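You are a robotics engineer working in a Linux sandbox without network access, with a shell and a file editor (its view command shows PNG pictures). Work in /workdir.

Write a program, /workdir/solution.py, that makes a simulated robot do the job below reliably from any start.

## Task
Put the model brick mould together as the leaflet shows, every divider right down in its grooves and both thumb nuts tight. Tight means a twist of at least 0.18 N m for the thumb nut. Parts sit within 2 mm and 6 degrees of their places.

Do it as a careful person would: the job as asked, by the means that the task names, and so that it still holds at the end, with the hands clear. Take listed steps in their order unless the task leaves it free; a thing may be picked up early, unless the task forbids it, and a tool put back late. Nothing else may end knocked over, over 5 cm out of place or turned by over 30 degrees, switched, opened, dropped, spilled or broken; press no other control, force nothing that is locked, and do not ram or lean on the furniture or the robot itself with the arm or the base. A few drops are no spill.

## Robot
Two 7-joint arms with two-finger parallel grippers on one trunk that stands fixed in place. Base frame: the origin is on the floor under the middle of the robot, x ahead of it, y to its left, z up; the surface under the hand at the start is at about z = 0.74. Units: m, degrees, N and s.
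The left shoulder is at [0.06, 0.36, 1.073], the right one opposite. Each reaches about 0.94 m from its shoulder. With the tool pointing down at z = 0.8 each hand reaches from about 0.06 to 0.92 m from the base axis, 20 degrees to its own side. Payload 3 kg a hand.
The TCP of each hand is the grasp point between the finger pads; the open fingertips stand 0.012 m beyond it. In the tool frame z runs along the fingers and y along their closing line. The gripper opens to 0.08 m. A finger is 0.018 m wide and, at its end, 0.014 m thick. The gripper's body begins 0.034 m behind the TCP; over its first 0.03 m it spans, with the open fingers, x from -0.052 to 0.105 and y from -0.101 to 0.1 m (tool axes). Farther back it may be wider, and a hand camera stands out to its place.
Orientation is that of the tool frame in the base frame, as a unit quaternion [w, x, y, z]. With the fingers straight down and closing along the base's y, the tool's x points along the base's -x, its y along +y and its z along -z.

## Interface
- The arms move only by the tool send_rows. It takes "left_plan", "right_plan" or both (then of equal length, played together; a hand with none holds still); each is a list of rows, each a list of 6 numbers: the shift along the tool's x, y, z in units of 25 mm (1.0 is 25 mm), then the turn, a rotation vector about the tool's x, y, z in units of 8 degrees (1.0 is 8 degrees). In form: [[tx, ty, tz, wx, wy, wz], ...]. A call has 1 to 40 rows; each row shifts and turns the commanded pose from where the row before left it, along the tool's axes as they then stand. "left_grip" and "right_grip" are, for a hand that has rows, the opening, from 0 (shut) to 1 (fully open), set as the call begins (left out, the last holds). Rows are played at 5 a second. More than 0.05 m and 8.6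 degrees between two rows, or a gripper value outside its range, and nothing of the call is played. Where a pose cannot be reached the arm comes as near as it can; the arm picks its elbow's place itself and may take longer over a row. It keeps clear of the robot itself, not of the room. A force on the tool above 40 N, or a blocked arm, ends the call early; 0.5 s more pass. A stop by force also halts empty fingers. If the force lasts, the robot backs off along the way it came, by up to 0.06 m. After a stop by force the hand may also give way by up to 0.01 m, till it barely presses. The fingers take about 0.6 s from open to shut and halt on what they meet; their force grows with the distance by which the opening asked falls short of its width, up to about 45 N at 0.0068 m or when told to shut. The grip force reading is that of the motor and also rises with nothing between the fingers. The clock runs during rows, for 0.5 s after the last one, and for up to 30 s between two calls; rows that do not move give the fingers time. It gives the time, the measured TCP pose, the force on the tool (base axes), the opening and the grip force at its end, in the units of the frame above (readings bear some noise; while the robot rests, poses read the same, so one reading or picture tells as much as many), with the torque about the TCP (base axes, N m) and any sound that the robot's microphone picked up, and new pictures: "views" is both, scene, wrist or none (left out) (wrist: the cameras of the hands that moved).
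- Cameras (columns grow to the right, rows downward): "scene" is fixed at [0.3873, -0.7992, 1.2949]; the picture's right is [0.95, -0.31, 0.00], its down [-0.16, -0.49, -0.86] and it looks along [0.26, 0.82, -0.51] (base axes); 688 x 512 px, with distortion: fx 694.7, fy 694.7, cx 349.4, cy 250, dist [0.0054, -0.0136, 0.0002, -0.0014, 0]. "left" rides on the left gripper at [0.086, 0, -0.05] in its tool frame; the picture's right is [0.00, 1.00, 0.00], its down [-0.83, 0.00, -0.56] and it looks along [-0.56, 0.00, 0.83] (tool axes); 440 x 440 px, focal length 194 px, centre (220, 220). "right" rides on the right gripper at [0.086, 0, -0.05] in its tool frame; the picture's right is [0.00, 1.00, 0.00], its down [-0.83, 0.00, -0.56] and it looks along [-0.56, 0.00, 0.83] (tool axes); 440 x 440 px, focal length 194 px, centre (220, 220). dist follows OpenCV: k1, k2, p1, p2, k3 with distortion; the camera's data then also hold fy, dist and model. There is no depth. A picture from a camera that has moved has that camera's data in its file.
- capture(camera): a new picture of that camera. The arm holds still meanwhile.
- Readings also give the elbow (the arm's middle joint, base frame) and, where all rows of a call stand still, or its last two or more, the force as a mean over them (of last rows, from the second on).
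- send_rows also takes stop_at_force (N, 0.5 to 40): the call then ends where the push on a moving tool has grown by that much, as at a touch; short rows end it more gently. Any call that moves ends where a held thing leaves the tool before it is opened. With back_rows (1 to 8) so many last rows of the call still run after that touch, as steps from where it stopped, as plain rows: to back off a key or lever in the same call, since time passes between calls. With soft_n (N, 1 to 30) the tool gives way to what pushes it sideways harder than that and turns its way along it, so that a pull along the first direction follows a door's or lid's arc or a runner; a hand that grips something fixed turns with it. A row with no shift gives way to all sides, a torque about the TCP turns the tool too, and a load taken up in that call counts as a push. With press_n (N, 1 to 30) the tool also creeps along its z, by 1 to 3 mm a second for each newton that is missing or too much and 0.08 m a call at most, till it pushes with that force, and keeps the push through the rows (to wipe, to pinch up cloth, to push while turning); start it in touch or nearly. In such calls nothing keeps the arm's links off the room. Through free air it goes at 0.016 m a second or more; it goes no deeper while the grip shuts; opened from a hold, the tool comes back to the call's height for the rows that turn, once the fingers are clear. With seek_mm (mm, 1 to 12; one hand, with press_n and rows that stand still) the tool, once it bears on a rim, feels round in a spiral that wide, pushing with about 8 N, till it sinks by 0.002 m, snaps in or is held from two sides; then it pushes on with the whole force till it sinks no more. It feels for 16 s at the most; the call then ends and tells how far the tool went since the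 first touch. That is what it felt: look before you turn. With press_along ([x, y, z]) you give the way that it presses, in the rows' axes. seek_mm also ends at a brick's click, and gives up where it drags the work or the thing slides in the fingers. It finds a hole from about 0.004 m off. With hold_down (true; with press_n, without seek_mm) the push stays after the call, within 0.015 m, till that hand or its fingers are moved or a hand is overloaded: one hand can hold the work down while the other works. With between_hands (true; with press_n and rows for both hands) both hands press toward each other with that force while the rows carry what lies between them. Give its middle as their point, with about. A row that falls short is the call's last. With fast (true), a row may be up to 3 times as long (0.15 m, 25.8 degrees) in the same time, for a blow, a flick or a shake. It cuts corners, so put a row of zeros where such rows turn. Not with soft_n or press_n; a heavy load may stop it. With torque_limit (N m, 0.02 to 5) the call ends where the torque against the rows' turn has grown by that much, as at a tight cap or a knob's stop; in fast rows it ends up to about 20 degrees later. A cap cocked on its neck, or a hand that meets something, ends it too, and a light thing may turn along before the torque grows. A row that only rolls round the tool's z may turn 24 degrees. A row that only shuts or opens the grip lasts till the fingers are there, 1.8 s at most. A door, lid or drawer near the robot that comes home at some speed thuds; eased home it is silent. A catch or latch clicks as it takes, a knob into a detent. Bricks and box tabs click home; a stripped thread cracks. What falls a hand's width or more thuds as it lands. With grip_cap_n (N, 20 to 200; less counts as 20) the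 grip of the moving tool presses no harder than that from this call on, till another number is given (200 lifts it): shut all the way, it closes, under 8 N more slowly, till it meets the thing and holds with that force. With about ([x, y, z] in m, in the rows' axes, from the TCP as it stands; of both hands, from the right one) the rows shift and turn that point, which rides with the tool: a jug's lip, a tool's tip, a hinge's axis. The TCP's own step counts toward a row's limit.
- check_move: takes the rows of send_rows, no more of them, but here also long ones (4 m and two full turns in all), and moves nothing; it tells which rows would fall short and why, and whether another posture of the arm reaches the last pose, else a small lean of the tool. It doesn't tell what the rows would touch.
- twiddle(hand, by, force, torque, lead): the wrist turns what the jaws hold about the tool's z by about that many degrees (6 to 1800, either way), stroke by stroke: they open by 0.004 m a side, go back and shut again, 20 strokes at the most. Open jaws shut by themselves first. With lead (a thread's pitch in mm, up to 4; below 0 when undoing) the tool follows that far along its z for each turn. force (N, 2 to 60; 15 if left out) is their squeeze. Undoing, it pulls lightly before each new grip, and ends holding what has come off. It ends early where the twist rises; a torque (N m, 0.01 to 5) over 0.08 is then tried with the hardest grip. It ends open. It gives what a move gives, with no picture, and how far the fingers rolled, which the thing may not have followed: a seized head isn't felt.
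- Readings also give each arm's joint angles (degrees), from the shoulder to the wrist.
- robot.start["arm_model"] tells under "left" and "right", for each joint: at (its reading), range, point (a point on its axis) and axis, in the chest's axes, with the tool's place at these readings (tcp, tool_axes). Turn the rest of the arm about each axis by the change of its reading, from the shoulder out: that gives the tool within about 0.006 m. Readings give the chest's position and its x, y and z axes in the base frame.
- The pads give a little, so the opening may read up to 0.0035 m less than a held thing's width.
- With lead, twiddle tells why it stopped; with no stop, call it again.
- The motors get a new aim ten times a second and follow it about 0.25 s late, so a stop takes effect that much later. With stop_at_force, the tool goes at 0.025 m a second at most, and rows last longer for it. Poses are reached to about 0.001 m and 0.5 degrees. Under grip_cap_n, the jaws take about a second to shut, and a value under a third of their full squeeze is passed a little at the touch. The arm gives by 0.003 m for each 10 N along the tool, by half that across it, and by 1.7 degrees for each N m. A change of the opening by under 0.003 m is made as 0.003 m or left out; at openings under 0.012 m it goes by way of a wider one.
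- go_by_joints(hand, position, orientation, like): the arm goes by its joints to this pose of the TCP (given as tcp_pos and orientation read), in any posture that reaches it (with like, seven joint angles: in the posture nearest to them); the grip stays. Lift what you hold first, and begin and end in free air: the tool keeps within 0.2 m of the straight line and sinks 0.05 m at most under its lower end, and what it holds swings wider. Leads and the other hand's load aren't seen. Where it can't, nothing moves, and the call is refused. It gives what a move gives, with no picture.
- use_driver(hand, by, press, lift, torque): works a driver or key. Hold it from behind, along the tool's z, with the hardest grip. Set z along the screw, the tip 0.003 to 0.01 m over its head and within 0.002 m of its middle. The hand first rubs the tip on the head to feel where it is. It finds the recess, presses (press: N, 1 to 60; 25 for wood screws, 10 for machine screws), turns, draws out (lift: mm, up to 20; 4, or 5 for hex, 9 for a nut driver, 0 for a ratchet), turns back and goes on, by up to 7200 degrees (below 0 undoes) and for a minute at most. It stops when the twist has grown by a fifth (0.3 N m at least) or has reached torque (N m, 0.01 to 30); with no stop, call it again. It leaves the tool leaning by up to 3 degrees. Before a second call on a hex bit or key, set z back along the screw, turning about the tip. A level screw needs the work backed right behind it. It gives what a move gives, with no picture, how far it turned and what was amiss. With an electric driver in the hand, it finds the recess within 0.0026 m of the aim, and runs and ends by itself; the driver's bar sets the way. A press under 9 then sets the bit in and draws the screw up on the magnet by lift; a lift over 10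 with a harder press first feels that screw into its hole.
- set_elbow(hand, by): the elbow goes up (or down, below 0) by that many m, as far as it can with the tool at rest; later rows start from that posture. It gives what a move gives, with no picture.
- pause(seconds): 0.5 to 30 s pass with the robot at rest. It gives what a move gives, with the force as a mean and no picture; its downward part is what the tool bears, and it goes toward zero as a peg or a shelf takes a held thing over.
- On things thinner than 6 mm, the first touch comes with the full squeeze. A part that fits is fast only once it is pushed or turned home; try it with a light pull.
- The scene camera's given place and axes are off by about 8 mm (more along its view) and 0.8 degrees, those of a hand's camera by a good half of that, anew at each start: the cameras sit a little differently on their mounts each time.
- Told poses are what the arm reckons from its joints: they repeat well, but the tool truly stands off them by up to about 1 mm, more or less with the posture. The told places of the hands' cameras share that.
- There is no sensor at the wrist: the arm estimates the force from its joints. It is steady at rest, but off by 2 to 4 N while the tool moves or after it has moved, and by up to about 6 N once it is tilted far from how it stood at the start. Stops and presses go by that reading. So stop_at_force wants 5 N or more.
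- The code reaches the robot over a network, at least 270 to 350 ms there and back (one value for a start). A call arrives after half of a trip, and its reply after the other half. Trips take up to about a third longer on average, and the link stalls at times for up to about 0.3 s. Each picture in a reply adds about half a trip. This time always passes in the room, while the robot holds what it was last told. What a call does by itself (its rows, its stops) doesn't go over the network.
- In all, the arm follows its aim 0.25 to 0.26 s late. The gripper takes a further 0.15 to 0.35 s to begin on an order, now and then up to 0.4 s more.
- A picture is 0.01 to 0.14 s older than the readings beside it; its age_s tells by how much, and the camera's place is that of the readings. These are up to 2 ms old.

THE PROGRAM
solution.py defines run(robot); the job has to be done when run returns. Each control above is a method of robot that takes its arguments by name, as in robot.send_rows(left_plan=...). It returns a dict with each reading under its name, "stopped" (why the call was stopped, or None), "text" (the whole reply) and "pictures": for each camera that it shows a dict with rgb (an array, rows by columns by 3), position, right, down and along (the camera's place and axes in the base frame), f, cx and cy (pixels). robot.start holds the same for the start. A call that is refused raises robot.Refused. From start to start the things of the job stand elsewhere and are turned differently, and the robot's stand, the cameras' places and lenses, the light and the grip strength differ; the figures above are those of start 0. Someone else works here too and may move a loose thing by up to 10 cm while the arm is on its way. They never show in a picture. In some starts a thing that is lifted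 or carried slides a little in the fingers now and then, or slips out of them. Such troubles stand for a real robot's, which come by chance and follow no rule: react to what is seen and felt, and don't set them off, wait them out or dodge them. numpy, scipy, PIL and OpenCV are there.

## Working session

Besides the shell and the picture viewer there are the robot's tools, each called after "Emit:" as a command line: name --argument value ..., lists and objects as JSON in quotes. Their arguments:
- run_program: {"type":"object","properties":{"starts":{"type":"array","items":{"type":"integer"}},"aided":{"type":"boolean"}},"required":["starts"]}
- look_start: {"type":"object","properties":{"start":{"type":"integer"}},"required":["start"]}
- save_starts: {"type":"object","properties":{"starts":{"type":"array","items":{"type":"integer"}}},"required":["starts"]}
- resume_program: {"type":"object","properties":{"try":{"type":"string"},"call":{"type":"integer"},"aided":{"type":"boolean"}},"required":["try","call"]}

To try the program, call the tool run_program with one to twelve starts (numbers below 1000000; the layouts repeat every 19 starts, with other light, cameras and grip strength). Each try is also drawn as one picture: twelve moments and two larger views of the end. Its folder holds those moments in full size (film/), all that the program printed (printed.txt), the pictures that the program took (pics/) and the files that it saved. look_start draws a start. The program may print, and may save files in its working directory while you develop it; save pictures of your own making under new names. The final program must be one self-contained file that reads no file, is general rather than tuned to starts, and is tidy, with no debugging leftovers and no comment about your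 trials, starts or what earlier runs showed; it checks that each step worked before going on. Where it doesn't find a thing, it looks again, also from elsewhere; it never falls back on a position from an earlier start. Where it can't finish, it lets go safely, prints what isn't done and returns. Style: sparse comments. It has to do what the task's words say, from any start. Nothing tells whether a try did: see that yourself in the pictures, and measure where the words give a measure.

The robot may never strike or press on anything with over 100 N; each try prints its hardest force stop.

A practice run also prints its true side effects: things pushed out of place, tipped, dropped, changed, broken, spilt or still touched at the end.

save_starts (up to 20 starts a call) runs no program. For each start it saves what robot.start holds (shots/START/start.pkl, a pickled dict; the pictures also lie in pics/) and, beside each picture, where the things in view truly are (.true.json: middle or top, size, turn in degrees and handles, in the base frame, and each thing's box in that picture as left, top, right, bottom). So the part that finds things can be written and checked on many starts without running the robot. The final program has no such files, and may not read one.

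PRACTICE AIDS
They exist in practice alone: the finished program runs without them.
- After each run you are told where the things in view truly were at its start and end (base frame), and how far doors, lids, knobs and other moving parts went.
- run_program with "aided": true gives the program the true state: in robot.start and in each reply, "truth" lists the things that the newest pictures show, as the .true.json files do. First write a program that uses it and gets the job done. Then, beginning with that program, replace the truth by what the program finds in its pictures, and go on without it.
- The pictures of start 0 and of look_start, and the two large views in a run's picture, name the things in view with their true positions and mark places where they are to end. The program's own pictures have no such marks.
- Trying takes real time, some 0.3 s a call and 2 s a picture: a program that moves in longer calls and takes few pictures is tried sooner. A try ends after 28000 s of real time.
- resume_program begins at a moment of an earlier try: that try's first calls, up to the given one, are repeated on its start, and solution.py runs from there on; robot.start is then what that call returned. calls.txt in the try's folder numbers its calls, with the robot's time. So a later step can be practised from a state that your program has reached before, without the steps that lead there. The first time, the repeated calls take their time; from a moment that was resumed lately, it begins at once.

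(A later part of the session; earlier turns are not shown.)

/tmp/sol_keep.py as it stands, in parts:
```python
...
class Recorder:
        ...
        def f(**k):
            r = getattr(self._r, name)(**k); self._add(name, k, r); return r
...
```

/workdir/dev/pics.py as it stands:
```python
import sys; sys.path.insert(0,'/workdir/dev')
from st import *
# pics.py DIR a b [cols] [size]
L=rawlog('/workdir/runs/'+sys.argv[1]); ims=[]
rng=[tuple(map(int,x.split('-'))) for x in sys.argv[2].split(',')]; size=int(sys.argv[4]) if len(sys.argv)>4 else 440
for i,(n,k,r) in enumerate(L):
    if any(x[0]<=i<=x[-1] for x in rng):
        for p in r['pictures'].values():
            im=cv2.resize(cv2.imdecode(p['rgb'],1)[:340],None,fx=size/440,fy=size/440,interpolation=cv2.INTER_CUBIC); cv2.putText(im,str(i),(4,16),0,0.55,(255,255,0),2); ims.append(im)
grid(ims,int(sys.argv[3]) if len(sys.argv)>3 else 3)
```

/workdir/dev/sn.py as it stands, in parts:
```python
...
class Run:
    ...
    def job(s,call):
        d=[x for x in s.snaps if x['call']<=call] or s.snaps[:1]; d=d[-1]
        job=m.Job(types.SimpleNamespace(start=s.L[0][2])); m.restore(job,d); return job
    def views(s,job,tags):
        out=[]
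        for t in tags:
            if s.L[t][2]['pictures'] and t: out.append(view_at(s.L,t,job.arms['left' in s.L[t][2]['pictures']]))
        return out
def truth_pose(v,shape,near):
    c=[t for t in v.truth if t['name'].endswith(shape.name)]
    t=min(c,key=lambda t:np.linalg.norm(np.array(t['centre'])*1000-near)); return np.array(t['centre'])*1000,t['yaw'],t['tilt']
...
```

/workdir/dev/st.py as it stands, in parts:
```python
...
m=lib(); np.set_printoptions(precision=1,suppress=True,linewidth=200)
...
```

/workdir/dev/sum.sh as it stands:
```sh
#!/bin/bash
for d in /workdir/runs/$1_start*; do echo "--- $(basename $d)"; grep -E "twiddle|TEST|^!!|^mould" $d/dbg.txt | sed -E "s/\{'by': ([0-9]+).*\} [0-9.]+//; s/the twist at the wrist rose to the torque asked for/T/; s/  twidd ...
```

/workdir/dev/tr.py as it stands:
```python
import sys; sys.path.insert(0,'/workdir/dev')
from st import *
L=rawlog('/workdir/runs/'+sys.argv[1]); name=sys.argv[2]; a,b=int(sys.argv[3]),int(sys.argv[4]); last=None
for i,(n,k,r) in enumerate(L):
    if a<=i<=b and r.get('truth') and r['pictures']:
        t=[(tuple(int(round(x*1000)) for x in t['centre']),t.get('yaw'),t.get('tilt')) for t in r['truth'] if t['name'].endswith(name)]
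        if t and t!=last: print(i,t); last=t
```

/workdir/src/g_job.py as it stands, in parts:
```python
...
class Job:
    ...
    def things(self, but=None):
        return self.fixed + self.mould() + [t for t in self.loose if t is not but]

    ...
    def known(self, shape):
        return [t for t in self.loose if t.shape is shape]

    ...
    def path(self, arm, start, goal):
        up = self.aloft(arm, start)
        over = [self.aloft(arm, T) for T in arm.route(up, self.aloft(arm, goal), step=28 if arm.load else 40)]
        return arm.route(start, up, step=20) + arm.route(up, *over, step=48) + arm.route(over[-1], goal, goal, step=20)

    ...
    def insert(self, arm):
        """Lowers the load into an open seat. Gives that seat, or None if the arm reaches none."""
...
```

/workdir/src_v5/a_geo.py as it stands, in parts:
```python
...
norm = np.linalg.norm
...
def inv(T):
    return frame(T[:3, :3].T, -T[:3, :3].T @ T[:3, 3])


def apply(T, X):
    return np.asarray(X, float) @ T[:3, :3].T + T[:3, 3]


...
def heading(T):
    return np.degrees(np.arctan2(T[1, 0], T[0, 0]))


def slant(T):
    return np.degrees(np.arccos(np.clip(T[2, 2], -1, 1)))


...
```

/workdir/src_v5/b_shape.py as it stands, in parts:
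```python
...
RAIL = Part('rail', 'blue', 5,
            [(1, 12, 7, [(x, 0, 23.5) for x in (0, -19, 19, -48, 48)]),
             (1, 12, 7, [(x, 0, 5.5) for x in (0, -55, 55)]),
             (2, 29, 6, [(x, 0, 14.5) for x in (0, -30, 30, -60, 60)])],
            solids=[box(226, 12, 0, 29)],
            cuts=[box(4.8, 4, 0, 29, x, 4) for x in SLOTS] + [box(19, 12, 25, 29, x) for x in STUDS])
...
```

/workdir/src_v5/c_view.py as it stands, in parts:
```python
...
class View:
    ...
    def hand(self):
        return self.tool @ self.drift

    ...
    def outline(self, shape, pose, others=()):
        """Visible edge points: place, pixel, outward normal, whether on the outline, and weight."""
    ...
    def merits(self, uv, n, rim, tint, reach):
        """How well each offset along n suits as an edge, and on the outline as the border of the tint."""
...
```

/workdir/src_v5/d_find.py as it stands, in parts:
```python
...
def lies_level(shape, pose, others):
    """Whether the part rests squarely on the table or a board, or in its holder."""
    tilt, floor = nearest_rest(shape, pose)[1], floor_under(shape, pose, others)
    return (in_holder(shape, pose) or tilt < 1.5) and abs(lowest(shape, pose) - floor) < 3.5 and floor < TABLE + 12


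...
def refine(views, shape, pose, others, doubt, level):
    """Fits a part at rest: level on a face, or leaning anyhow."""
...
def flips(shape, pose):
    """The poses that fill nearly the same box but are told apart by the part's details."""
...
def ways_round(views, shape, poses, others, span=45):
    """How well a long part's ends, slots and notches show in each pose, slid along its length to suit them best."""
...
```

Emit:
run_program --starts '[73,74,75,76,77,78,79,80]' --aided true

```text
start 73: the program ran to its end; ended at 1449 s after 444 calls; force stops 0; side effects: none; picture: runs/028_start73/film.png
truly, at the start (base frame, m): mould plate middle [0.674, 0.108, 0.768], turned -75.0 degrees; slotted spine middle [0.802, 0.395, 0.764], turned -95.0 degrees; mould divider middle [0.603, 0.473, 0.769], turned -95.0 degrees; mould divider middle [0.592, 0.354, 0.769], turned -95.0 degrees; mould divider middle [0.668, 0.467, 0.769], turned -95.0 degrees; mould divider middle [0.657, 0.348, 0.769], turned -95.0 degrees; mould divider middle [0.727, 0.402, 0.769], turned -95.0 degrees; side rail middle [0.75, -0.17, 0.762], turned -90.0 degrees; clamp bar middle [0.635, -0.08, 0.752], turned -90.0 degrees; side rail middle [0.815, -0.17, 0.762], turned -90.0 degrees; clamp bar middle [0.635, -0.14, 0.752], turned -90.0 degrees; thumb nut middle [0.6, -0.205, 0.761], turned -90.0 degrees; thumb nut middle [0.66, -0.255, 0.761], turned -90.0 degrees; clamp parts board middle [0.71, -0.17, 0.744], turned -90.0 degrees; divider parts board middle [0.707, 0.403, 0.75], turned -95.0 degrees
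truly, at the end (base frame, m): mould plate middle [0.672, 0.11, 0.768], turned -76.0 degrees; slotted spine middle [0.672, 0.11, 0.767], turned -76.0 degrees; mould divider middle [0.654, 0.183, 0.777], turned -167.0 degrees; mould divider middle [0.681, 0.073, 0.777], turned -166.0 degrees; mould divider middle [0.663, 0.146, 0.777], turned -167.0 degrees; mould divider middle [0.69, 0.036, 0.777], turned -166.0 degrees; mould divider middle [0.672, 0.11, 0.777], turned -167.0 degrees; side rail middle [0.648, 0.104, 0.767], turned -76.0 degrees; clamp bar middle [0.695, 0.016, 0.782], turned -77.0 degrees; side rail middle [0.696, 0.116, 0.767], turned 104.0 degrees; clamp bar middle [0.65, 0.204, 0.782], turned -77.0 degrees; thumb nut middle [0.695, 0.016, 0.8], turned -124.0 degrees; thumb nut middle [0.649, 0.204, 0.8], turned -26.0 degrees; divider parts board middle [0.707, 0.404, 0.75], turned -95.0 degrees; clamp parts board middle [0.71, -0.17, 0.744], turned -90.0 degrees
the rail lies the other way round
the rail lies the other way round
The mould is together and both nuts are tight.

start 74: the program ran to its end; ended at 1312 s after 392 calls; force stops 0; side effects: none; picture: runs/028_start74/film.png
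truly, at the start (base frame, m): mould plate middle [0.691, -0.029, 0.768], turned -122.0 degrees; slotted spine middle [0.793, 0.253, 0.764], turned -87.0 degrees; mould divider middle [0.586, 0.304, 0.769], turned -87.0 degrees; mould divider middle [0.591, 0.184, 0.769], turned -87.0 degrees; mould divider middle [0.651, 0.307, 0.769], turned -87.0 degrees; mould divider middle [0.656, 0.187, 0.769], turned -87.0 degrees; mould divider middle [0.718, 0.25, 0.769], turned -87.0 degrees; side rail middle [0.755, -0.32, 0.762], turned -89.0 degrees; clamp bar middle [0.639, -0.231, 0.752], turned -89.0 degrees; side rail middle [0.82, -0.319, 0.762], turned -89.0 degrees; clamp bar middle [0.64, -0.291, 0.752], turned -89.0 degrees; thumb nut middle [0.606, -0.357, 0.761], turned -89.0 degrees; thumb nut middle [0.667, -0.406, 0.761], turned -89.0 degrees; divider parts board middle [0.698, 0.249, 0.75], turned -87.0 degrees; clamp parts board middle [0.715, -0.32, 0.744], turned -89.0 degrees
truly, at the end (base frame, m): mould plate middle [0.691, -0.029, 0.768], turned -123.0 degrees; slotted spine middle [0.691, -0.029, 0.767], turned -123.0 degrees; mould divider middle [0.733, 0.035, 0.777], turned 147.0 degrees; mould divider middle [0.671, -0.061, 0.777], turned 147.0 degrees; mould divider middle [0.712, 0.003, 0.777], turned 147.0 degrees; mould divider middle [0.651, -0.093, 0.777], turned 147.0 degrees; mould divider middle [0.692, -0.029, 0.777], turned 147.0 degrees; side rail middle [0.671, -0.015, 0.767], turned -123.0 degrees; clamp bar middle [0.64, -0.11, 0.782], turned -123.0 degrees; side rail middle [0.713, -0.042, 0.767], turned 57.0 degrees; clamp bar middle [0.744, 0.053, 0.782], turned -123.0 degrees; thumb nut middle [0.639, -0.11, 0.8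], turned -106.0 degrees; thumb nut middle [0.744, 0.053, 0.8], turned -97.0 degrees; clamp parts board middle [0.715, -0.32, 0.744], turned -89.0 degrees; divider parts board middle [0.698, 0.249, 0.75], turned -87.0 degrees; sealed plaster tub middle [0.985, 0.565, 0.803], turned -75.0 degrees
The mould is together and both nuts are tight.

start 75: the program ran to its end; ended at 1641 s after 508 calls; force stops 0; side effects: none; picture: runs/028_start75/film.png
truly, at the start (base frame, m): mould plate middle [0.672, 0.149, 0.768], turned -93.0 degrees; slotted spine middle [0.775, 0.443, 0.764], turned -90.0 degrees; mould divider middle [0.57, 0.505, 0.769], turned -90.0 degrees; mould divider middle [0.569, 0.385, 0.769], turned -90.0 degrees; mould divider middle [0.635, 0.504, 0.769], turned -90.0 degrees; mould divider middle [0.634, 0.384, 0.769], turned -90.0 degrees; mould divider middle [0.7, 0.444, 0.769], turned -90.0 degrees; side rail middle [0.75, -0.12, 0.762], turned -90.0 degrees; clamp bar middle [0.635, -0.03, 0.752], turned -90.0 degrees; side rail middle [0.815, -0.12, 0.762], turned -90.0 degrees; clamp bar middle [0.635, -0.09, 0.752], turned -90.0 degrees; thumb nut middle [0.6, -0.155, 0.761], turned -90.0 degrees; thumb nut middle [0.66, -0.205, 0.761], turned -90.0 degrees; divider parts board middle [0.68, 0.444, 0.75], turned -90.0 degrees; clamp parts board middle [0.71, -0.12, 0.744], turned -90.0 degrees
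truly, at the end (base frame, m): mould plate middle [0.672, 0.149, 0.768], turned -93.0 degrees; slotted spine middle [0.672, 0.148, 0.767], turned -93.0 degrees; mould divider middle [0.676, 0.224, 0.777], turned 176.0 degrees; mould divider middle [0.67, 0.111, 0.777], turned 176.0 degrees; mould divider middle [0.674, 0.187, 0.777], turned 176.0 degrees; mould divider middle [0.668, 0.073, 0.777], turned 176.0 degrees; mould divider middle [0.672, 0.149, 0.777], turned 176.0 degrees; side rail middle [0.647, 0.15, 0.767], turned -93.0 degrees; clamp bar middle [0.666, 0.053, 0.782], turned -94.0 degrees; side rail middle [0.697, 0.147, 0.767], turned 87.0 degrees; clamp bar middle [0.678, 0.246, 0.782], turned -94.0 degrees; thumb nut middle [0.666, 0.052, 0.8], turned -116.0 degrees; thumb nut middle [0.677, 0.245, 0.8], turned -53.0 degrees; divider parts board middle [0.68, 0.444, 0.75], turned -90.0 degrees; clamp parts board middle [0.71, -0.12, 0.744], turned -90.0 degrees
the bar is not where it was
the nut does not go in
The mould is together and both nuts are tight.

start 76: the program ran to its end; ended at 1487 s after 483 calls; force stops 0; side effects: none; picture: runs/028_start76/film.png
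truly, at the start (base frame, m): mould plate middle [0.695, 0.023, 0.768], turned -115.0 degrees; slotted spine middle [0.775, 0.305, 0.764], turned -98.0 degrees; mould divider middle [0.579, 0.391, 0.769], turned -98.0 degrees; mould divider middle [0.564, 0.272, 0.769], turned -98.0 degrees; mould divider middle [0.644, 0.383, 0.769], turned -98.0 degrees; mould divider middle [0.628, 0.264, 0.769], turned -98.0 degrees; mould divider middle [0.701, 0.315, 0.769], turned -98.0 degrees; side rail middle [0.749, -0.264, 0.762], turned -92.0 degrees; clamp bar middle [0.636, -0.171, 0.752], turned -92.0 degrees; side rail middle [0.814, -0.266, 0.762], turned -92.0 degrees; clamp bar middle [0.635, -0.231, 0.752], turned -92.0 degrees; thumb nut middle [0.598, -0.295, 0.761], turned -92.0 degrees; thumb nut middle [0.656, -0.346, 0.761], turned -92.0 degrees; divider parts board middle [0.681, 0.318, 0.75], turned -98.0 degrees; clamp parts board middle [0.709, -0.263, 0.744], turned -92.0 degrees
truly, at the end (base frame, m): mould plate middle [0.694, 0.023, 0.768], turned -117.0 degrees; slotted spine middle [0.694, 0.023, 0.767], turned -117.0 degrees; mould divider middle [0.728, 0.091, 0.777], turned 153.0 degrees; mould divider middle [0.677, -0.01, 0.777], turned 153.0 degrees; mould divider middle [0.711, 0.057, 0.777], turned 153.0 degrees; mould divider middle [0.66, -0.045, 0.778], turned 153.0 degrees; mould divider middle [0.694, 0.023, 0.777], turned 153.0 degrees; side rail middle [0.671, 0.035, 0.767], turned -117.0 degrees; clamp bar middle [0.651, -0.063, 0.782], turned -117.0 degrees; side rail middle [0.716, 0.012, 0.767], turned 63.0 degrees; clamp bar middle [0.737, 0.111, 0.782], turned -117.0 degrees; thumb nut middle [0.65, -0.063, 0.8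], turned -123.0 degrees; thumb nut middle [0.737, 0.11, 0.8], turned -76.0 degrees; divider parts board middle [0.681, 0.318, 0.75], turned -98.0 degrees; clamp parts board middle [0.709, -0.263, 0.744], turned -92.0 degrees; sealed plaster tub middle [0.985, 0.615, 0.803], turned -75.0 degrees
the nut slipped out of the fingers
the nut slipped out of the fingers
The mould is together and both nuts are tight.

start 77: the program ran to its end; ended at 1367 s after 409 calls; force stops 1, the hardest at 40 N; side effects: none; picture: runs/028_start77/film.png
truly, at the start (base frame, m): mould plate middle [0.722, -0.024, 0.768], turned -97.0 degrees; slotted spine middle [0.83, 0.259, 0.764], turned -94.0 degrees; mould divider middle [0.63, 0.332, 0.769], turned -94.0 degrees; mould divider middle [0.622, 0.212, 0.769], turned -94.0 degrees; mould divider middle [0.695, 0.328, 0.769], turned -94.0 degrees; mould divider middle [0.687, 0.208, 0.769], turned -94.0 degrees; mould divider middle [0.756, 0.264, 0.769], turned -94.0 degrees; side rail middle [0.803, -0.318, 0.762], turned -91.0 degrees; clamp bar middle [0.69, -0.226, 0.752], turned -91.0 degrees; side rail middle [0.868, -0.319, 0.762], turned -91.0 degrees; clamp bar middle [0.689, -0.286, 0.752], turned -91.0 degrees; thumb nut middle [0.653, -0.35, 0.761], turned -91.0 degrees; thumb nut middle [0.712, -0.401, 0.761], turned -91.0 degrees; divider parts board middle [0.736, 0.265, 0.75], turned -94.0 degrees; clamp parts board middle [0.763, -0.317, 0.744], turned -91.0 degrees
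truly, at the end (base frame, m): mould plate middle [0.721, -0.019, 0.768], turned -100.0 degrees; mould divider middle [0.709, -0.094, 0.778], turned 170.0 degrees; mould divider middle [0.721, -0.019, 0.777], turned 170.0 degrees; mould divider middle [0.734, 0.056, 0.777], turned 170.0 degrees; mould divider middle [0.715, -0.056, 0.777], turned 170.0 degrees; mould divider middle [0.728, 0.018, 0.777], turned 170.0 degrees; side rail middle [0.697, -0.015, 0.767], turned -100.0 degrees; clamp bar middle [0.705, -0.114, 0.782], turned -100.0 degrees; side rail middle [0.746, -0.023, 0.767], turned 80.0 degrees; clamp bar middle [0.739, 0.076, 0.782], turned 79.0 degrees; thumb nut middle [0.704, -0.115, 0.8], turned -108.0 degrees; thumb nut middle [0.738, 0.076, 0.8], turned -51.0 degrees; clamp parts board middle [0.765, -0.318, 0.744], turned -91.0 degrees; divider parts board middle [0.736, 0.265, 0.75], turned -94.0 degrees
the bar was missed
The mould is together and both nuts are tight.

start 78: the program ran to its end; ended at 1352 s after 432 calls; force stops 0; side effects: none; picture: runs/028_start78/film.png
truly, at the start (base frame, m): mould plate middle [0.661, 0.005, 0.768], turned -78.0 degrees; slotted spine middle [0.775, 0.294, 0.764], turned -89.0 degrees; mould divider middle [0.569, 0.35, 0.769], turned -89.0 degrees; mould divider middle [0.571, 0.23, 0.769], turned -89.0 degrees; mould divider middle [0.634, 0.352, 0.769], turned -89.0 degrees; mould divider middle [0.636, 0.232, 0.769], turned -89.0 degrees; mould divider middle [0.7, 0.293, 0.769], turned -89.0 degrees; side rail middle [0.748, -0.277, 0.762], turned -89.0 degrees; clamp bar middle [0.632, -0.19, 0.752], turned -89.0 degrees; side rail middle [0.818, -0.119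, 0.761], turned -93.0 degrees; clamp bar middle [0.633, -0.25, 0.752], turned -89.0 degrees; thumb nut middle [0.599, -0.315, 0.761], turned -89.0 degrees; thumb nut middle [0.66, -0.364, 0.761], turned -89.0 degrees; divider parts board middle [0.68, 0.292, 0.75], turned -89.0 degrees; clamp parts board middle [0.708, -0.278, 0.744], turned -89.0 degrees
truly, at the end (base frame, m): mould plate middle [0.661, 0.004, 0.768], turned -79.0 degrees; slotted spine middle [0.661, 0.003, 0.767], turned -79.0 degrees; mould divider middle [0.646, 0.078, 0.777], turned -170.0 degrees; mould divider middle [0.675, -0.071, 0.777], turned -169.0 degrees; mould divider middle [0.654, 0.041, 0.777], turned -170.0 degrees; mould divider middle [0.668, -0.034, 0.777], turned -169.0 degrees; mould divider middle [0.661, 0.003, 0.777], turned -170.0 degrees; side rail middle [0.685, 0.008, 0.767], turned 101.0 degrees; clamp bar middle [0.643, 0.099, 0.782], turned -80.0 degrees; side rail middle [0.636, -0.001, 0.767], turned -79.0 degrees; clamp bar middle [0.679, -0.091, 0.782], turned -80.0 degrees; thumb nut middle [0.678, -0.092, 0.8], turned -105.0 degrees; thumb nut middle [0.643, 0.099, 0.8], turned -92.0 degrees; divider parts board middle [0.68, 0.292, 0.75], turned -89.0 degrees; clamp parts board middle [0.708, -0.278, 0.744], turned -89.0 degrees; sealed plaster tub middle [0.985, 0.615, 0.803], turned -75.0 degrees
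the rail lies the other way round
the rail lies the other way round
the rail lies the other way round
The mould is together and both nuts are tight.

start 79: the program ran to its end; ended at 1353 s after 416 calls; force stops 0; side effects: none; picture: runs/028_start79/film.png
truly, at the start (base frame, m): mould plate middle [0.66, 0.075, 0.768], turned -110.0 degrees; slotted spine middle [0.79, 0.36, 0.764], turned -89.0 degrees; mould divider middle [0.584, 0.416, 0.769], turned -89.0 degrees; mould divider middle [0.586, 0.296, 0.769], turned -89.0 degrees; mould divider middle [0.649, 0.417, 0.769], turned -89.0 degrees; mould divider middle [0.651, 0.297, 0.769], turned -89.0 degrees; mould divider middle [0.715, 0.358, 0.769], turned -89.0 degrees; side rail middle [0.755, -0.237, 0.762], turned -91.0 degrees; clamp bar middle [0.642, -0.145, 0.752], turned -91.0 degrees; side rail middle [0.82, -0.238, 0.762], turned -91.0 degrees; clamp bar middle [0.641, -0.205, 0.752], turned -91.0 degrees; thumb nut middle [0.605, -0.269, 0.761], turned -91.0 degrees; thumb nut middle [0.664, -0.32, 0.761], turned -91.0 degrees; clamp parts board middle [0.715, -0.236, 0.744], turned -91.0 degrees; divider parts board middle [0.695, 0.358, 0.75], turned -89.0 degrees
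truly, at the end (base frame, m): mould plate middle [0.66, 0.076, 0.768], turned -111.0 degrees; slotted spine middle [0.66, 0.076, 0.767], turned -110.0 degrees; mould divider middle [0.686, 0.148, 0.777], turned 159.0 degrees; mould divider middle [0.647, 0.041, 0.777], turned 159.0 degrees; mould divider middle [0.673, 0.112, 0.777], turned 159.0 degrees; mould divider middle [0.634, 0.005, 0.777], turned 159.0 degrees; mould divider middle [0.66, 0.077, 0.777], turned 159.0 degrees; side rail middle [0.637, 0.085, 0.767], turned -110.0 degrees; clamp bar middle [0.626, -0.014, 0.782], turned -111.0 degrees; side rail middle [0.684, 0.068, 0.767], turned 69.0 degrees; clamp bar middle [0.694, 0.168, 0.782], turned -111.0 degrees; thumb nut middle [0.626, -0.015, 0.8], turned -114.0 degrees; thumb nut middle [0.694, 0.167, 0.8], turned -61.0 degrees; divider parts board middle [0.695, 0.358, 0.75], turned -89.0 degrees; clamp parts board middle [0.715, -0.236, 0.744], turned -91.0 degrees
The mould is together and both nuts are tight.

start 80: the program ran to its end; ended at 1332 s after 415 calls; force stops 0; side effects: none; picture: runs/028_start80/film.png
truly, at the start (base frame, m): mould plate middle [0.679, 0.065, 0.768], turned -90.0 degrees; slotted spine middle [0.78, 0.331, 0.764], turned -92.0 degrees; mould divider middle [0.578, 0.399, 0.769], turned -92.0 degrees; mould divider middle [0.573, 0.279, 0.769], turned -92.0 degrees; mould divider middle [0.643, 0.396, 0.769], turned -92.0 degrees; mould divider middle [0.638, 0.277, 0.769], turned -92.0 degrees; mould divider middle [0.705, 0.334, 0.769], turned -92.0 degrees; side rail middle [0.749, -0.208, 0.762], turned -86.0 degrees; clamp bar middle [0.628, -0.125, 0.752], turned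 -86.0 degrees; side rail middle [0.813, -0.204, 0.762], turned -86.0 degrees; clamp bar middle [0.632, -0.185, 0.752], turned -86.0 degrees; thumb nut middle [0.601, -0.252, 0.761], turned -86.0 degrees; thumb nut middle [0.664, -0.298, 0.761], turned -86.0 degrees; clamp parts board middle [0.709, -0.21, 0.744], turned -86.0 degrees; divider parts board middle [0.685, 0.335, 0.75], turned -92.0 degrees
truly, at the end (base frame, m): mould plate middle [0.677, 0.066, 0.768], turned -91.0 degrees; slotted spine middle [0.677, 0.066, 0.767], turned -91.0 degrees; mould divider middle [0.679, 0.142, 0.777], turned 179.0 degrees; mould divider middle [0.677, 0.029, 0.777], turned 179.0 degrees; mould divider middle [0.678, 0.104, 0.777], turned 179.0 degrees; mould divider middle [0.676, -0.009, 0.777], turned 179.0 degrees; mould divider middle [0.677, 0.066, 0.777], turned 179.0 degrees; side rail middle [0.652, 0.067, 0.767], turned -91.0 degrees; clamp bar middle [0.675, -0.03, 0.782], turned -91.0 degrees; side rail middle [0.703, 0.066, 0.767], turned 89.0 degrees; clamp bar middle [0.68, 0.164, 0.782], turned -91.0 degrees; thumb nut middle [0.675, -0.031, 0.8], turned -122.0 degrees; thumb nut middle [0.68, 0.163, 0.8], turned -93.0 degrees; divider parts board middle [0.685, 0.335, 0.75], turned -92.0 degrees; clamp parts board middle [0.709, -0.211, 0.744], turned -86.0 degrees
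the nut has been moved
The mould is together and both nuts are tight.
```

```bash
cd /workdir; dev/sum.sh 028
```

```text
--- 028_start73
!! the rail lies the other way round;!! the rail lies the other way round; 300 814.6; 300 814.3; 300 814.8; 300 815.7; 300 815.3; 300 815.; 300 815.1; 108T 815.5; 20T 815.6; 1T 816.2; 39T 816.2; 300 815.1; 300 815.6; 300 815.; 300 814.5; 300 814.8; 300 815.; 300 815.5; 86T 815.9; 50 816.1; 12T 815.3; 20T 815.5;TEST right [-75.0, -120.0] [-76.0, -124.0];TEST left [-76.0, -23.0] [-76.0, -26.0];
--- 028_start74
 300 818.3; 300 815.6; 300 814.5; 300 815.5; 300 814.9; 300 815.6; 300 815.; 69T 815.7; 17T 815.8; 1T 816.2; 37T 816.3; 300 815.9; 300 814.4; 300 814.9; 300 815.2; 300 814.1; 300 814.5; 300 814.6; 69T 816.5; 50 816.3; 2T 816.2; 1T 816.2;TEST left [-122.0, -103.0] [-122.0, -106.0];TEST left [-122.0, -94.0] [-123.0, -97.0];
--- 028_start75
!! the bar is not where it was; 300 815.4; 300 815.3; 300 814.9; 300 815.4; 300 814.5; 300 816.2; 300 814.2; 93T 815.1; 50 815.; 15T 816.; 50 816.1;mould [671.9 147.9 741.6] -92.70 0.6685467 0.48;mould [671.7 147.6 741.5] -92.78 0.6692266 0.45;mould [671.9 148.  741.5] -92.66 0.66811216 0.47;mould [672.  148.  741.5] -92.75 0.6694118 0.46;!! the nut does not go in; 300 814.7; 300 814.7; 300 815.; 300 815.; 300 814.9; 300 814.2; 300 815.; 92T 815.4; 50 815.4; 21T 815.5; 50 816.1;TEST right [-92.0, -113.0] [-93.0, -116.0];TEST left [-93.0, -50.0] [-93.0, -53.0];
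--- 028_start76
 300 815.; 300 814.8; 300 815.1; 300 815.; 300 815.4; 300 815.; 300 815.; 69T 816.4; 21T 816.2; 0T 816.2; 19T 816.3;!! the nut slipped out of the fingers;!! the nut slipped out of the fingers; 300 815.5; 300 815.3; 300 815.2; 300 815.3; 300 815.5; 300 814.9; 300 814.5; 106T 816.2; 1T 816.2; 0T 816.5; 19T 816.5;TEST left [-116.0, -118.0] [-117.0, -123.0];TEST left [-117.0, -72.0] [-117.0, -76.0];
--- 028_start77
!! the bar was missed; 300 815.1; 300 815.2; 300 815.7; 300 814.7; 300 814.7; 300 814.7; 300 815.3; 99T 815.4; 50 815.3; 2T 815.8; 50 815.8; 300 816.2; 300 814.7; 300 815.; 300 816.1; 300 814.6; 300 816.; 300 816.9; 121T 817.1; 50 818.2; 63T 816.6; 50 816.6;TEST right [-99.0, -107.0] [-99.0, -107.0];TEST left [-99.0, -48.0] [-100.0, -51.0];
--- 028_start78
!! the rail lies the other way round;!! the rail lies the other way round;!! the rail lies the other way round; 300 815.1; 300 815.2; 300 815.5; 300 814.4; 300 815.1; 300 814.6; 300 814.7; 89T 815.1; 50 815.1; 21T 816.6; 50 816.5; 300 814.2; 300 815.8; 300 814.9; 300 814.9; 300 815.3; 300 815.2; 300 815.4; 100T 815.; 50 814.9; 17T 816.1; 50 816.1;TEST left [-78.0, -102.0] [-79.0, -105.0];TEST left [-79.0, -90.0] [-79.0, -92.0];
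--- 028_start79
 300 815.; 300 815.1; 300 815.8; 300 814.6; 300 815.3; 300 815.3; 300 815.; 69T 816.3; 50 816.3; 2T 816.3; 50 816.3; 300 814.9; 300 815.3; 300 815.2; 300 815.; 300 815.4; 300 814.4; 300 814.7; 89T 815.; 50 815.1; 2T 816.2; 50 816.4;TEST left [-110.0, -111.0] [-110.0, -113.0];TEST left [-110.0, -59.0] [-111.0, -61.0];
--- 028_start80
 300 814.4; 300 815.8; 300 815.1; 300 814.8; 300 814.8; 300 814.7; 300 814.8; 84T 816.3; 50 816.1; 2T 816.8; 50 816.8;!! the nut has been moved; 300 815.1; 300 815.2; 300 814.8; 300 815.5; 300 814.5; 300 814.2; 300 815.6; 89T 816.; 50 816.2; 2T 815.8; 50 815.9;TEST left [-90.0, -119.0] [-91.0, -122.0];TEST left [-91.0, -91.0] [-91.0, -93.0];
```

```bash
cd /workdir; for s in 73 78; do grep -E "found rail|pick rail|  ways|other way|judge rail" runs/028_start$s/dbg.txt | cut -c1-140 | head -18; done; echo; grep -B22 "^!! the nut does not" runs/028_start75/dbg.txt | cut -c1-170 | head -12;  grep -B5 -A8 "^!! the bar was" runs/028_start77/dbg.txt | cut -c1-190; grep "40 N\|above" runs/028_start77/dbg.txt | cut -c1-200
```

```text
  ways [(99, 0, 0)]
  ways [(39, 0, 0), (144, 0, 1)]
found rail [ 815.5 -170.   762.2] 0 top 5122 q 0.87
  ways [(66, 0, 0), (143, 0, 0)]
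found rail [ 750.1 -170.1  762.3] 0 top 4440 q 0.85
  ways 91 0 [16]
  ways 80 0 [13]
pick rail right 65 True q 0.88 [ 1.2 -0.   0.9  0.   0.   0.2] hand [ 750.1 -170.1  776.3   89.9   -0.     0. ] open 28 [ 0.   0.  28.5]
  ways 133 0 [-9, 72, 55]
judge rail 86 [-0.2 -0.3  0.5  0.1  0.1  0.2] apart 0.9 q [0.73] | plate err [ 0.7  0.2 -0.5] rel err [ 0.3 -0.6  1.2] true [ -0.5 -24.7  25
  ways 139 0 [-55, 61, 23]
pick rail right 106 True q 0.85 [-0.1 -0.1  0.9 -0.  -0.   0.3] hand [ 815.5 -151.   776.2  -90.1   -0.    -0. ] open 28 [-19.    0.   28.5]
  ways 99 0 [94, 57, 136]
!! the rail lies the other way round
pick rail right 112 True q 0.74 [-1.5  0.4 -0.1  0.  -0.  -0.1] hand [ 815.5 -217.7  777.3   90.2   -0.    -0. ] open 28 [-48.    0.   28.5]
  ways 68 0 [119, 16, 172]
!! the rail lies the other way round
pick rail right 118 True q 0.87 [-1.6  0.1  0.1  0.  -0.   0. ] hand [ 814.8 -152.3  777.1  -89.9    0.     0. ] open 28 [-19.    0.   28.5]
  ways [(97, 0, 0)]
  ways [(60, 0, 0), (-51, 0, 1)]
found rail [ 816.7 -118.4  762.4] 0 top 4867 q 0.66
  ways [(69, 0, -1), (147, 0, 1)]
found rail [ 748.7 -276.4  762.5] 0 top 4360 q 0.89
  ways 81 0 [26]
  ways 71 0 [7]
pick rail right 60 True q 0.69 [ 1.9  0.9 -0.4  0.  -0.  -1.6] hand [ 816.1 -118.4  776.4   89.7   -0.    -6. ] open 28 [ 0.   0.  28.5]
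  ways 9 38 [51, 23, 45]
!! the rail lies the other way round
pick rail right 66 True q 0.61 [-0.8  0.1  0.1 -0.  -0.   0.1] hand [ 816.8 -127.3  776.5   88.1   -0.2   -6. ] open 28 [-0.   0.   0.5]
  ways 61 14 [12, 60, 21]
!! the rail lies the other way round
pick rail right 72 True q 0.62 [-0.   0.   0.4 -0.  -0.   0.1] hand [ 816.7 -140.   776.9   87.9   -0.    -0. ] open 28 [-0.   0.   0.5]
  ways 14 1 [15, 12, 18]
pick rail right 88 True q 0.81 [ 1.1 -0.6 -0.6 -0.  -0.  -0.1] hand [470.   30.  768.5  90.    0.    0. ] open 28 [-0.   0.   0.5]
  ways -1 -26 [83, 60, 29]
!! the rail lies the other way round

  load 419 [ 0.   0.1 -0.   0.  -0.1 -0. ] q 0.09
  swung 419 [ 0.  -0.  -0.   2.2  0.2 -0. ] q 0.11
  plate [ 0.2  0.3  0.2  0.  -0.   0. ] q 0.50 | plate err [ 0.2  0.2 -0.3] rel err [-0.9  1.2 -0.1] true [-117.4  -14.4  100.1]
  load 422 [-0.  -0.   0.1  0.1 -0.7 -0. ] q 0.09
  swung 422 [-0.  -0.3  1.2  2.1 -3.1 -0. ] q 0.12
  plate [ 0.1 -0.   0.4 -0.   0.  -0. ] q 0.49 | plate err [0.3 0.2 0.1] rel err [-0.3  1.7  0. ] true [-96.   -2.5  71. ]
  stop left 1215.40 [ 1.4  1.7 11.1] [-0.3, 0.5, -1.3] 26.90 stopped in row 7 (left hand): the force on the tool changed by as much as was asked; the c 
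  load 425 [ 0.   0.1  0.1 -0.  -0.3 -0. ] q 0.06
  swung 425 [-0.1  0.2 -0.3  2.7 -1.5 -0. ] q 0.09
  plate [-0.1 -0.1  0.  -0.   0.  -0. ] q 0.50 | plate err [0.2 0.1 0.1] rel err [-0.8  1.8 -0.1] true [-97.1  -0.5  68. ]
  depth [-0.9  1.2  9.2] F [-0.3, 0.5, -1.3]
  stop left 1225.70 [ 0.9  1.  -0.1] [0.4, 3.8, 10.0] 26.90 None press
== bar right direct 574.90
pick bar right 253 True q 0.79 [-0.3 -0.5  0.6  0.   0.   0.3] hand [ 688.5 -282.5  762.4  -91.3  -15.     0.3] open 80 [-0.  -2.8 14.8]
  near q 0.75 0.73 [-0.1  1.3 -0.2 -0.  -0.  -0.2] [-0.1 -0.1  0.5 -0.   0.  -0. ]
  stop right 591.00 [1.2 0.1 1.1] [0.7, 0.5, 1.1] 13.80 stopped in row 1 (right hand): the force on the tool passed its limit at 40 N (the reading 
  shut 1.12 0.00
!! the bar was missed
search bar [ 688.9 -284.6  753.2]
  confirm nut [ 651.6 -349.9  761.3] 0.81
  confirm nut [ 710.8 -401.2  761.3] 0.80
found bar [ 760.  -333.3  752.2] 0 top 1004 q 0.91
== bar right direct 606.50
pick bar right 268 True q 0.81 [-0.   1.   0.2 -0.  -0.   0.1] hand [ 760.  -330.6  762.6  -91.1  -15.     0.3] open 80 [ 0.   2.8 14.8]
  near q 0.77 0.70 [ 0.1 -1.6  0.2  0.  -0.  -0.4] [ 0.   0.1  1.   0.  -0.  -0. ]
  shut 0.51 73.20
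  stop right 591.00 [1.2 0.1 1.1] [0.7, 0.5, 1.1] 13.80 stopped in row 1 (right hand): the force on the tool passed its limit at 40 N (the reading 
```

```bash
cd /workdir; export OMP_NUM_THREADS=1; python dev/pics.py 028_start73 106-108,112-114 4 440; cp m1.png m2.png; python dev/pics.py 028_start78 60-62,66-68 4 440; cp m1.png m3.png; grep -B8 "load 419" runs/028_start75/dbg.txt | cut -c1-170;  python dev/pics.py 028_start75 410-425 4 440; python -c "
import cv2,numpy as np
a=[cv2.imread(f) for f in ('m2.png','m3.png','m1.png')]; a=[x[:340] for x in a]; cv2.imwrite('m4.png',np.vstack(a))"; python dev/tr.py 028_start75 nut 405 430
```

```text
  plate [-0.3 -0.   0.   0.  -0.  -0. ] q 0.50 | plate err [0.1 0.1 0. ] rel err [-0.9  2.1  0.1] true [-97.   -0.5  68.1]
  depth [-0.9  1.6  9.4] F [2.6, 2.0, 9.0]
  stop left 1192.80 [-0.2  0.   0.6] [2.2, 4.2, 8.1] 26.90 None press
  load 414 [ 0.   0.1 -0.2  0.  -0.6 -0. ] q 0.05
  swung 414 [-0.1 -0.2 -0.   1.5 -0.3 -0. ] q 0.08
  plate [ 0.2 -0.1 -0.1 -0.   0.  -0. ] q 0.50 | plate err [ 0.3  0.  -0. ] rel err [-0.3  1.5  0.3] true [-97.   -1.5  68. ]
  depth [-0.3 -0.   9.6] F [2.2, 4.2, 8.1]
mould [671.9 148.  741.5] -92.66 0.66811216 0.47
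  load 419 [ 0.   0.1 -0.   0.  -0.1 -0. ] q 0.09
407 [((668, 51, 800), -113.0, 0), ((675, 244, 813), -45.0, 14)]
410 [((668, 51, 800), -113.0, 0), ((676, 245, 810), -45.0, 14)]
412 [((668, 51, 800), -113.0, 0), ((676, 245, 810), -46.0, 14)]
414 [((668, 51, 800), -113.0, 0), ((675, 245, 810), -46.0, 13)]
417 [((668, 51, 800), -113.0, 0), ((580, 37, 957), 17.0, 14)]
419 [((668, 51, 800), -113.0, 0), ((663, 266, 842), -46.0, 14)]
422 [((668, 51, 800), -113.0, 0), ((674, 244, 813), -46.0, 14)]
425 [((668, 51, 800), -113.0, 0), ((676, 245, 810), -46.0, 14)]
427 [((668, 51, 800), -113.0, 0), ((676, 245, 810), -47.0, 13)]
429 [((668, 51, 800), -113.0, 0), ((675, 245, 810), -47.0, 13)]
```

View /workdir/m4.png

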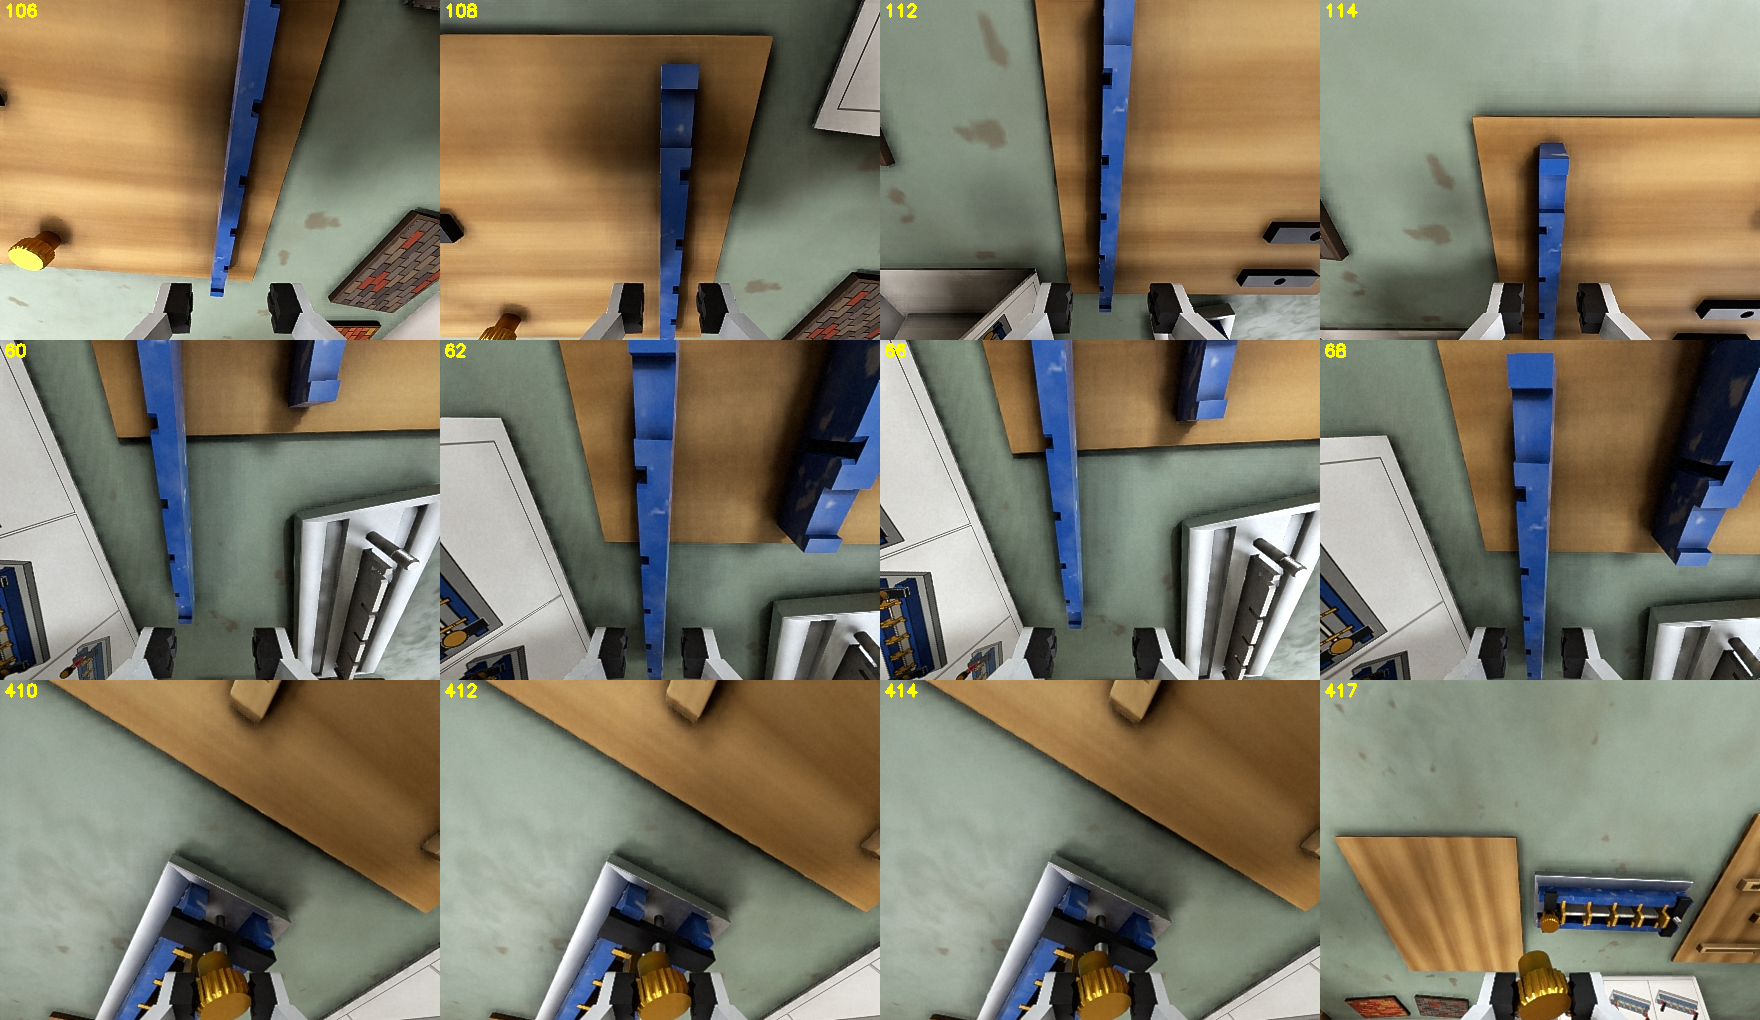

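```bash
cd /workdir; cat > /tmp/d.py <<'E'
import sys; sys.path.insert(0,'/workdir/dev')
from sn import *
import cv2
R=Run(sys.argv[1]); tags=[int(x) for x in sys.argv[2].split(',')]; job=R.job(tags[0]); V=R.views(job,tags)
near=V[-1].hand[:3,3]; part=min(job.known(m.RAIL),key=lambda t:np.linalg.norm(t.middle-near)); others=job.things(part)
level=m.lies_level(*part,others)
first=m.refine(V[:1],m.RAIL,part.pose,others,3.5,level); both=m.refine(V,m.RAIL,first.pose,others,1.5,level)
print(part.middle,m.apply(both.pose,m.RAIL.middle),m.heading(both.pose),both.quality,level,truth_pose(V[0],m.RAIL,near))
P=m.flips(m.RAIL,both.pose); W=m.ways_round(V,m.RAIL,P,others); print([(round(v),round(m.slant(T)),round(m.heading(T)),np.round((m.inv(p)@T)[0,3],1)) for (v,T),p in zip(W,P)])
print('refit',[ (round(f.evidence),round(f.quality,2)) for f in [m.refine(V,m.RAIL,T,others,1.5,level) for v,T in W]])
ims=[]
shape=m.RAIL; half=(shape.bounds[1]-shape.bounds[0])/2
for view in V:
  for k in (0,3):
    pose=W[k][1]; X,uv,n,rim,share=view.outline(shape,pose,others)
    detail=(abs(m.apply(m.inv(pose),X)-shape.middle)<half-0.1)[:,1:].any(1)
    me=view.merits(uv[detail],n[detail],rim[detail],'blue',1)[:,2]
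    c=int(np.median(uv[:,0])); im=cv2.resize(view.rgb[:300,c-50:c+50,::-1],None,fx=3,fy=3,interpolation=cv2.INTER_CUBIC)
    for p,q in zip(uv[detail],me): cv2.circle(im,(int((p[0]-c+50+.5)*3),int((p[1]+.5)*3)),1,(0,255,0) if q>0 else (0,0,255),-1)
    print(view.tag,k,round(me@share[detail]),detail.sum()); ims.append(im)
cv2.imwrite('/workdir/m1.png',np.hstack(ims))
E
OMP_NUM_THREADS=1 python /tmp/d.py 028_start73 106,108
```

```text
[ 815.5 -170.   762.2] [ 815.3 -169.7  763.3] -89.8448549504361 0.8900933206196511 True (array([ 815., -170.,  762.]), -90.0, 0)
[(99, 0, -90, np.float64(0.0)), (94, 180, -90, np.float64(0.0)), (57, 180, 90, np.float64(0.0)), (136, 0, 90, np.float64(0.0))]
refit [(445, np.float64(0.89)), (437, np.float64(0.81)), (418, np.float64(0.92)), (462, np.float64(0.79))]
106 0 41 108
106 3 40 210
108 0 58 131
108 3 96 199
```

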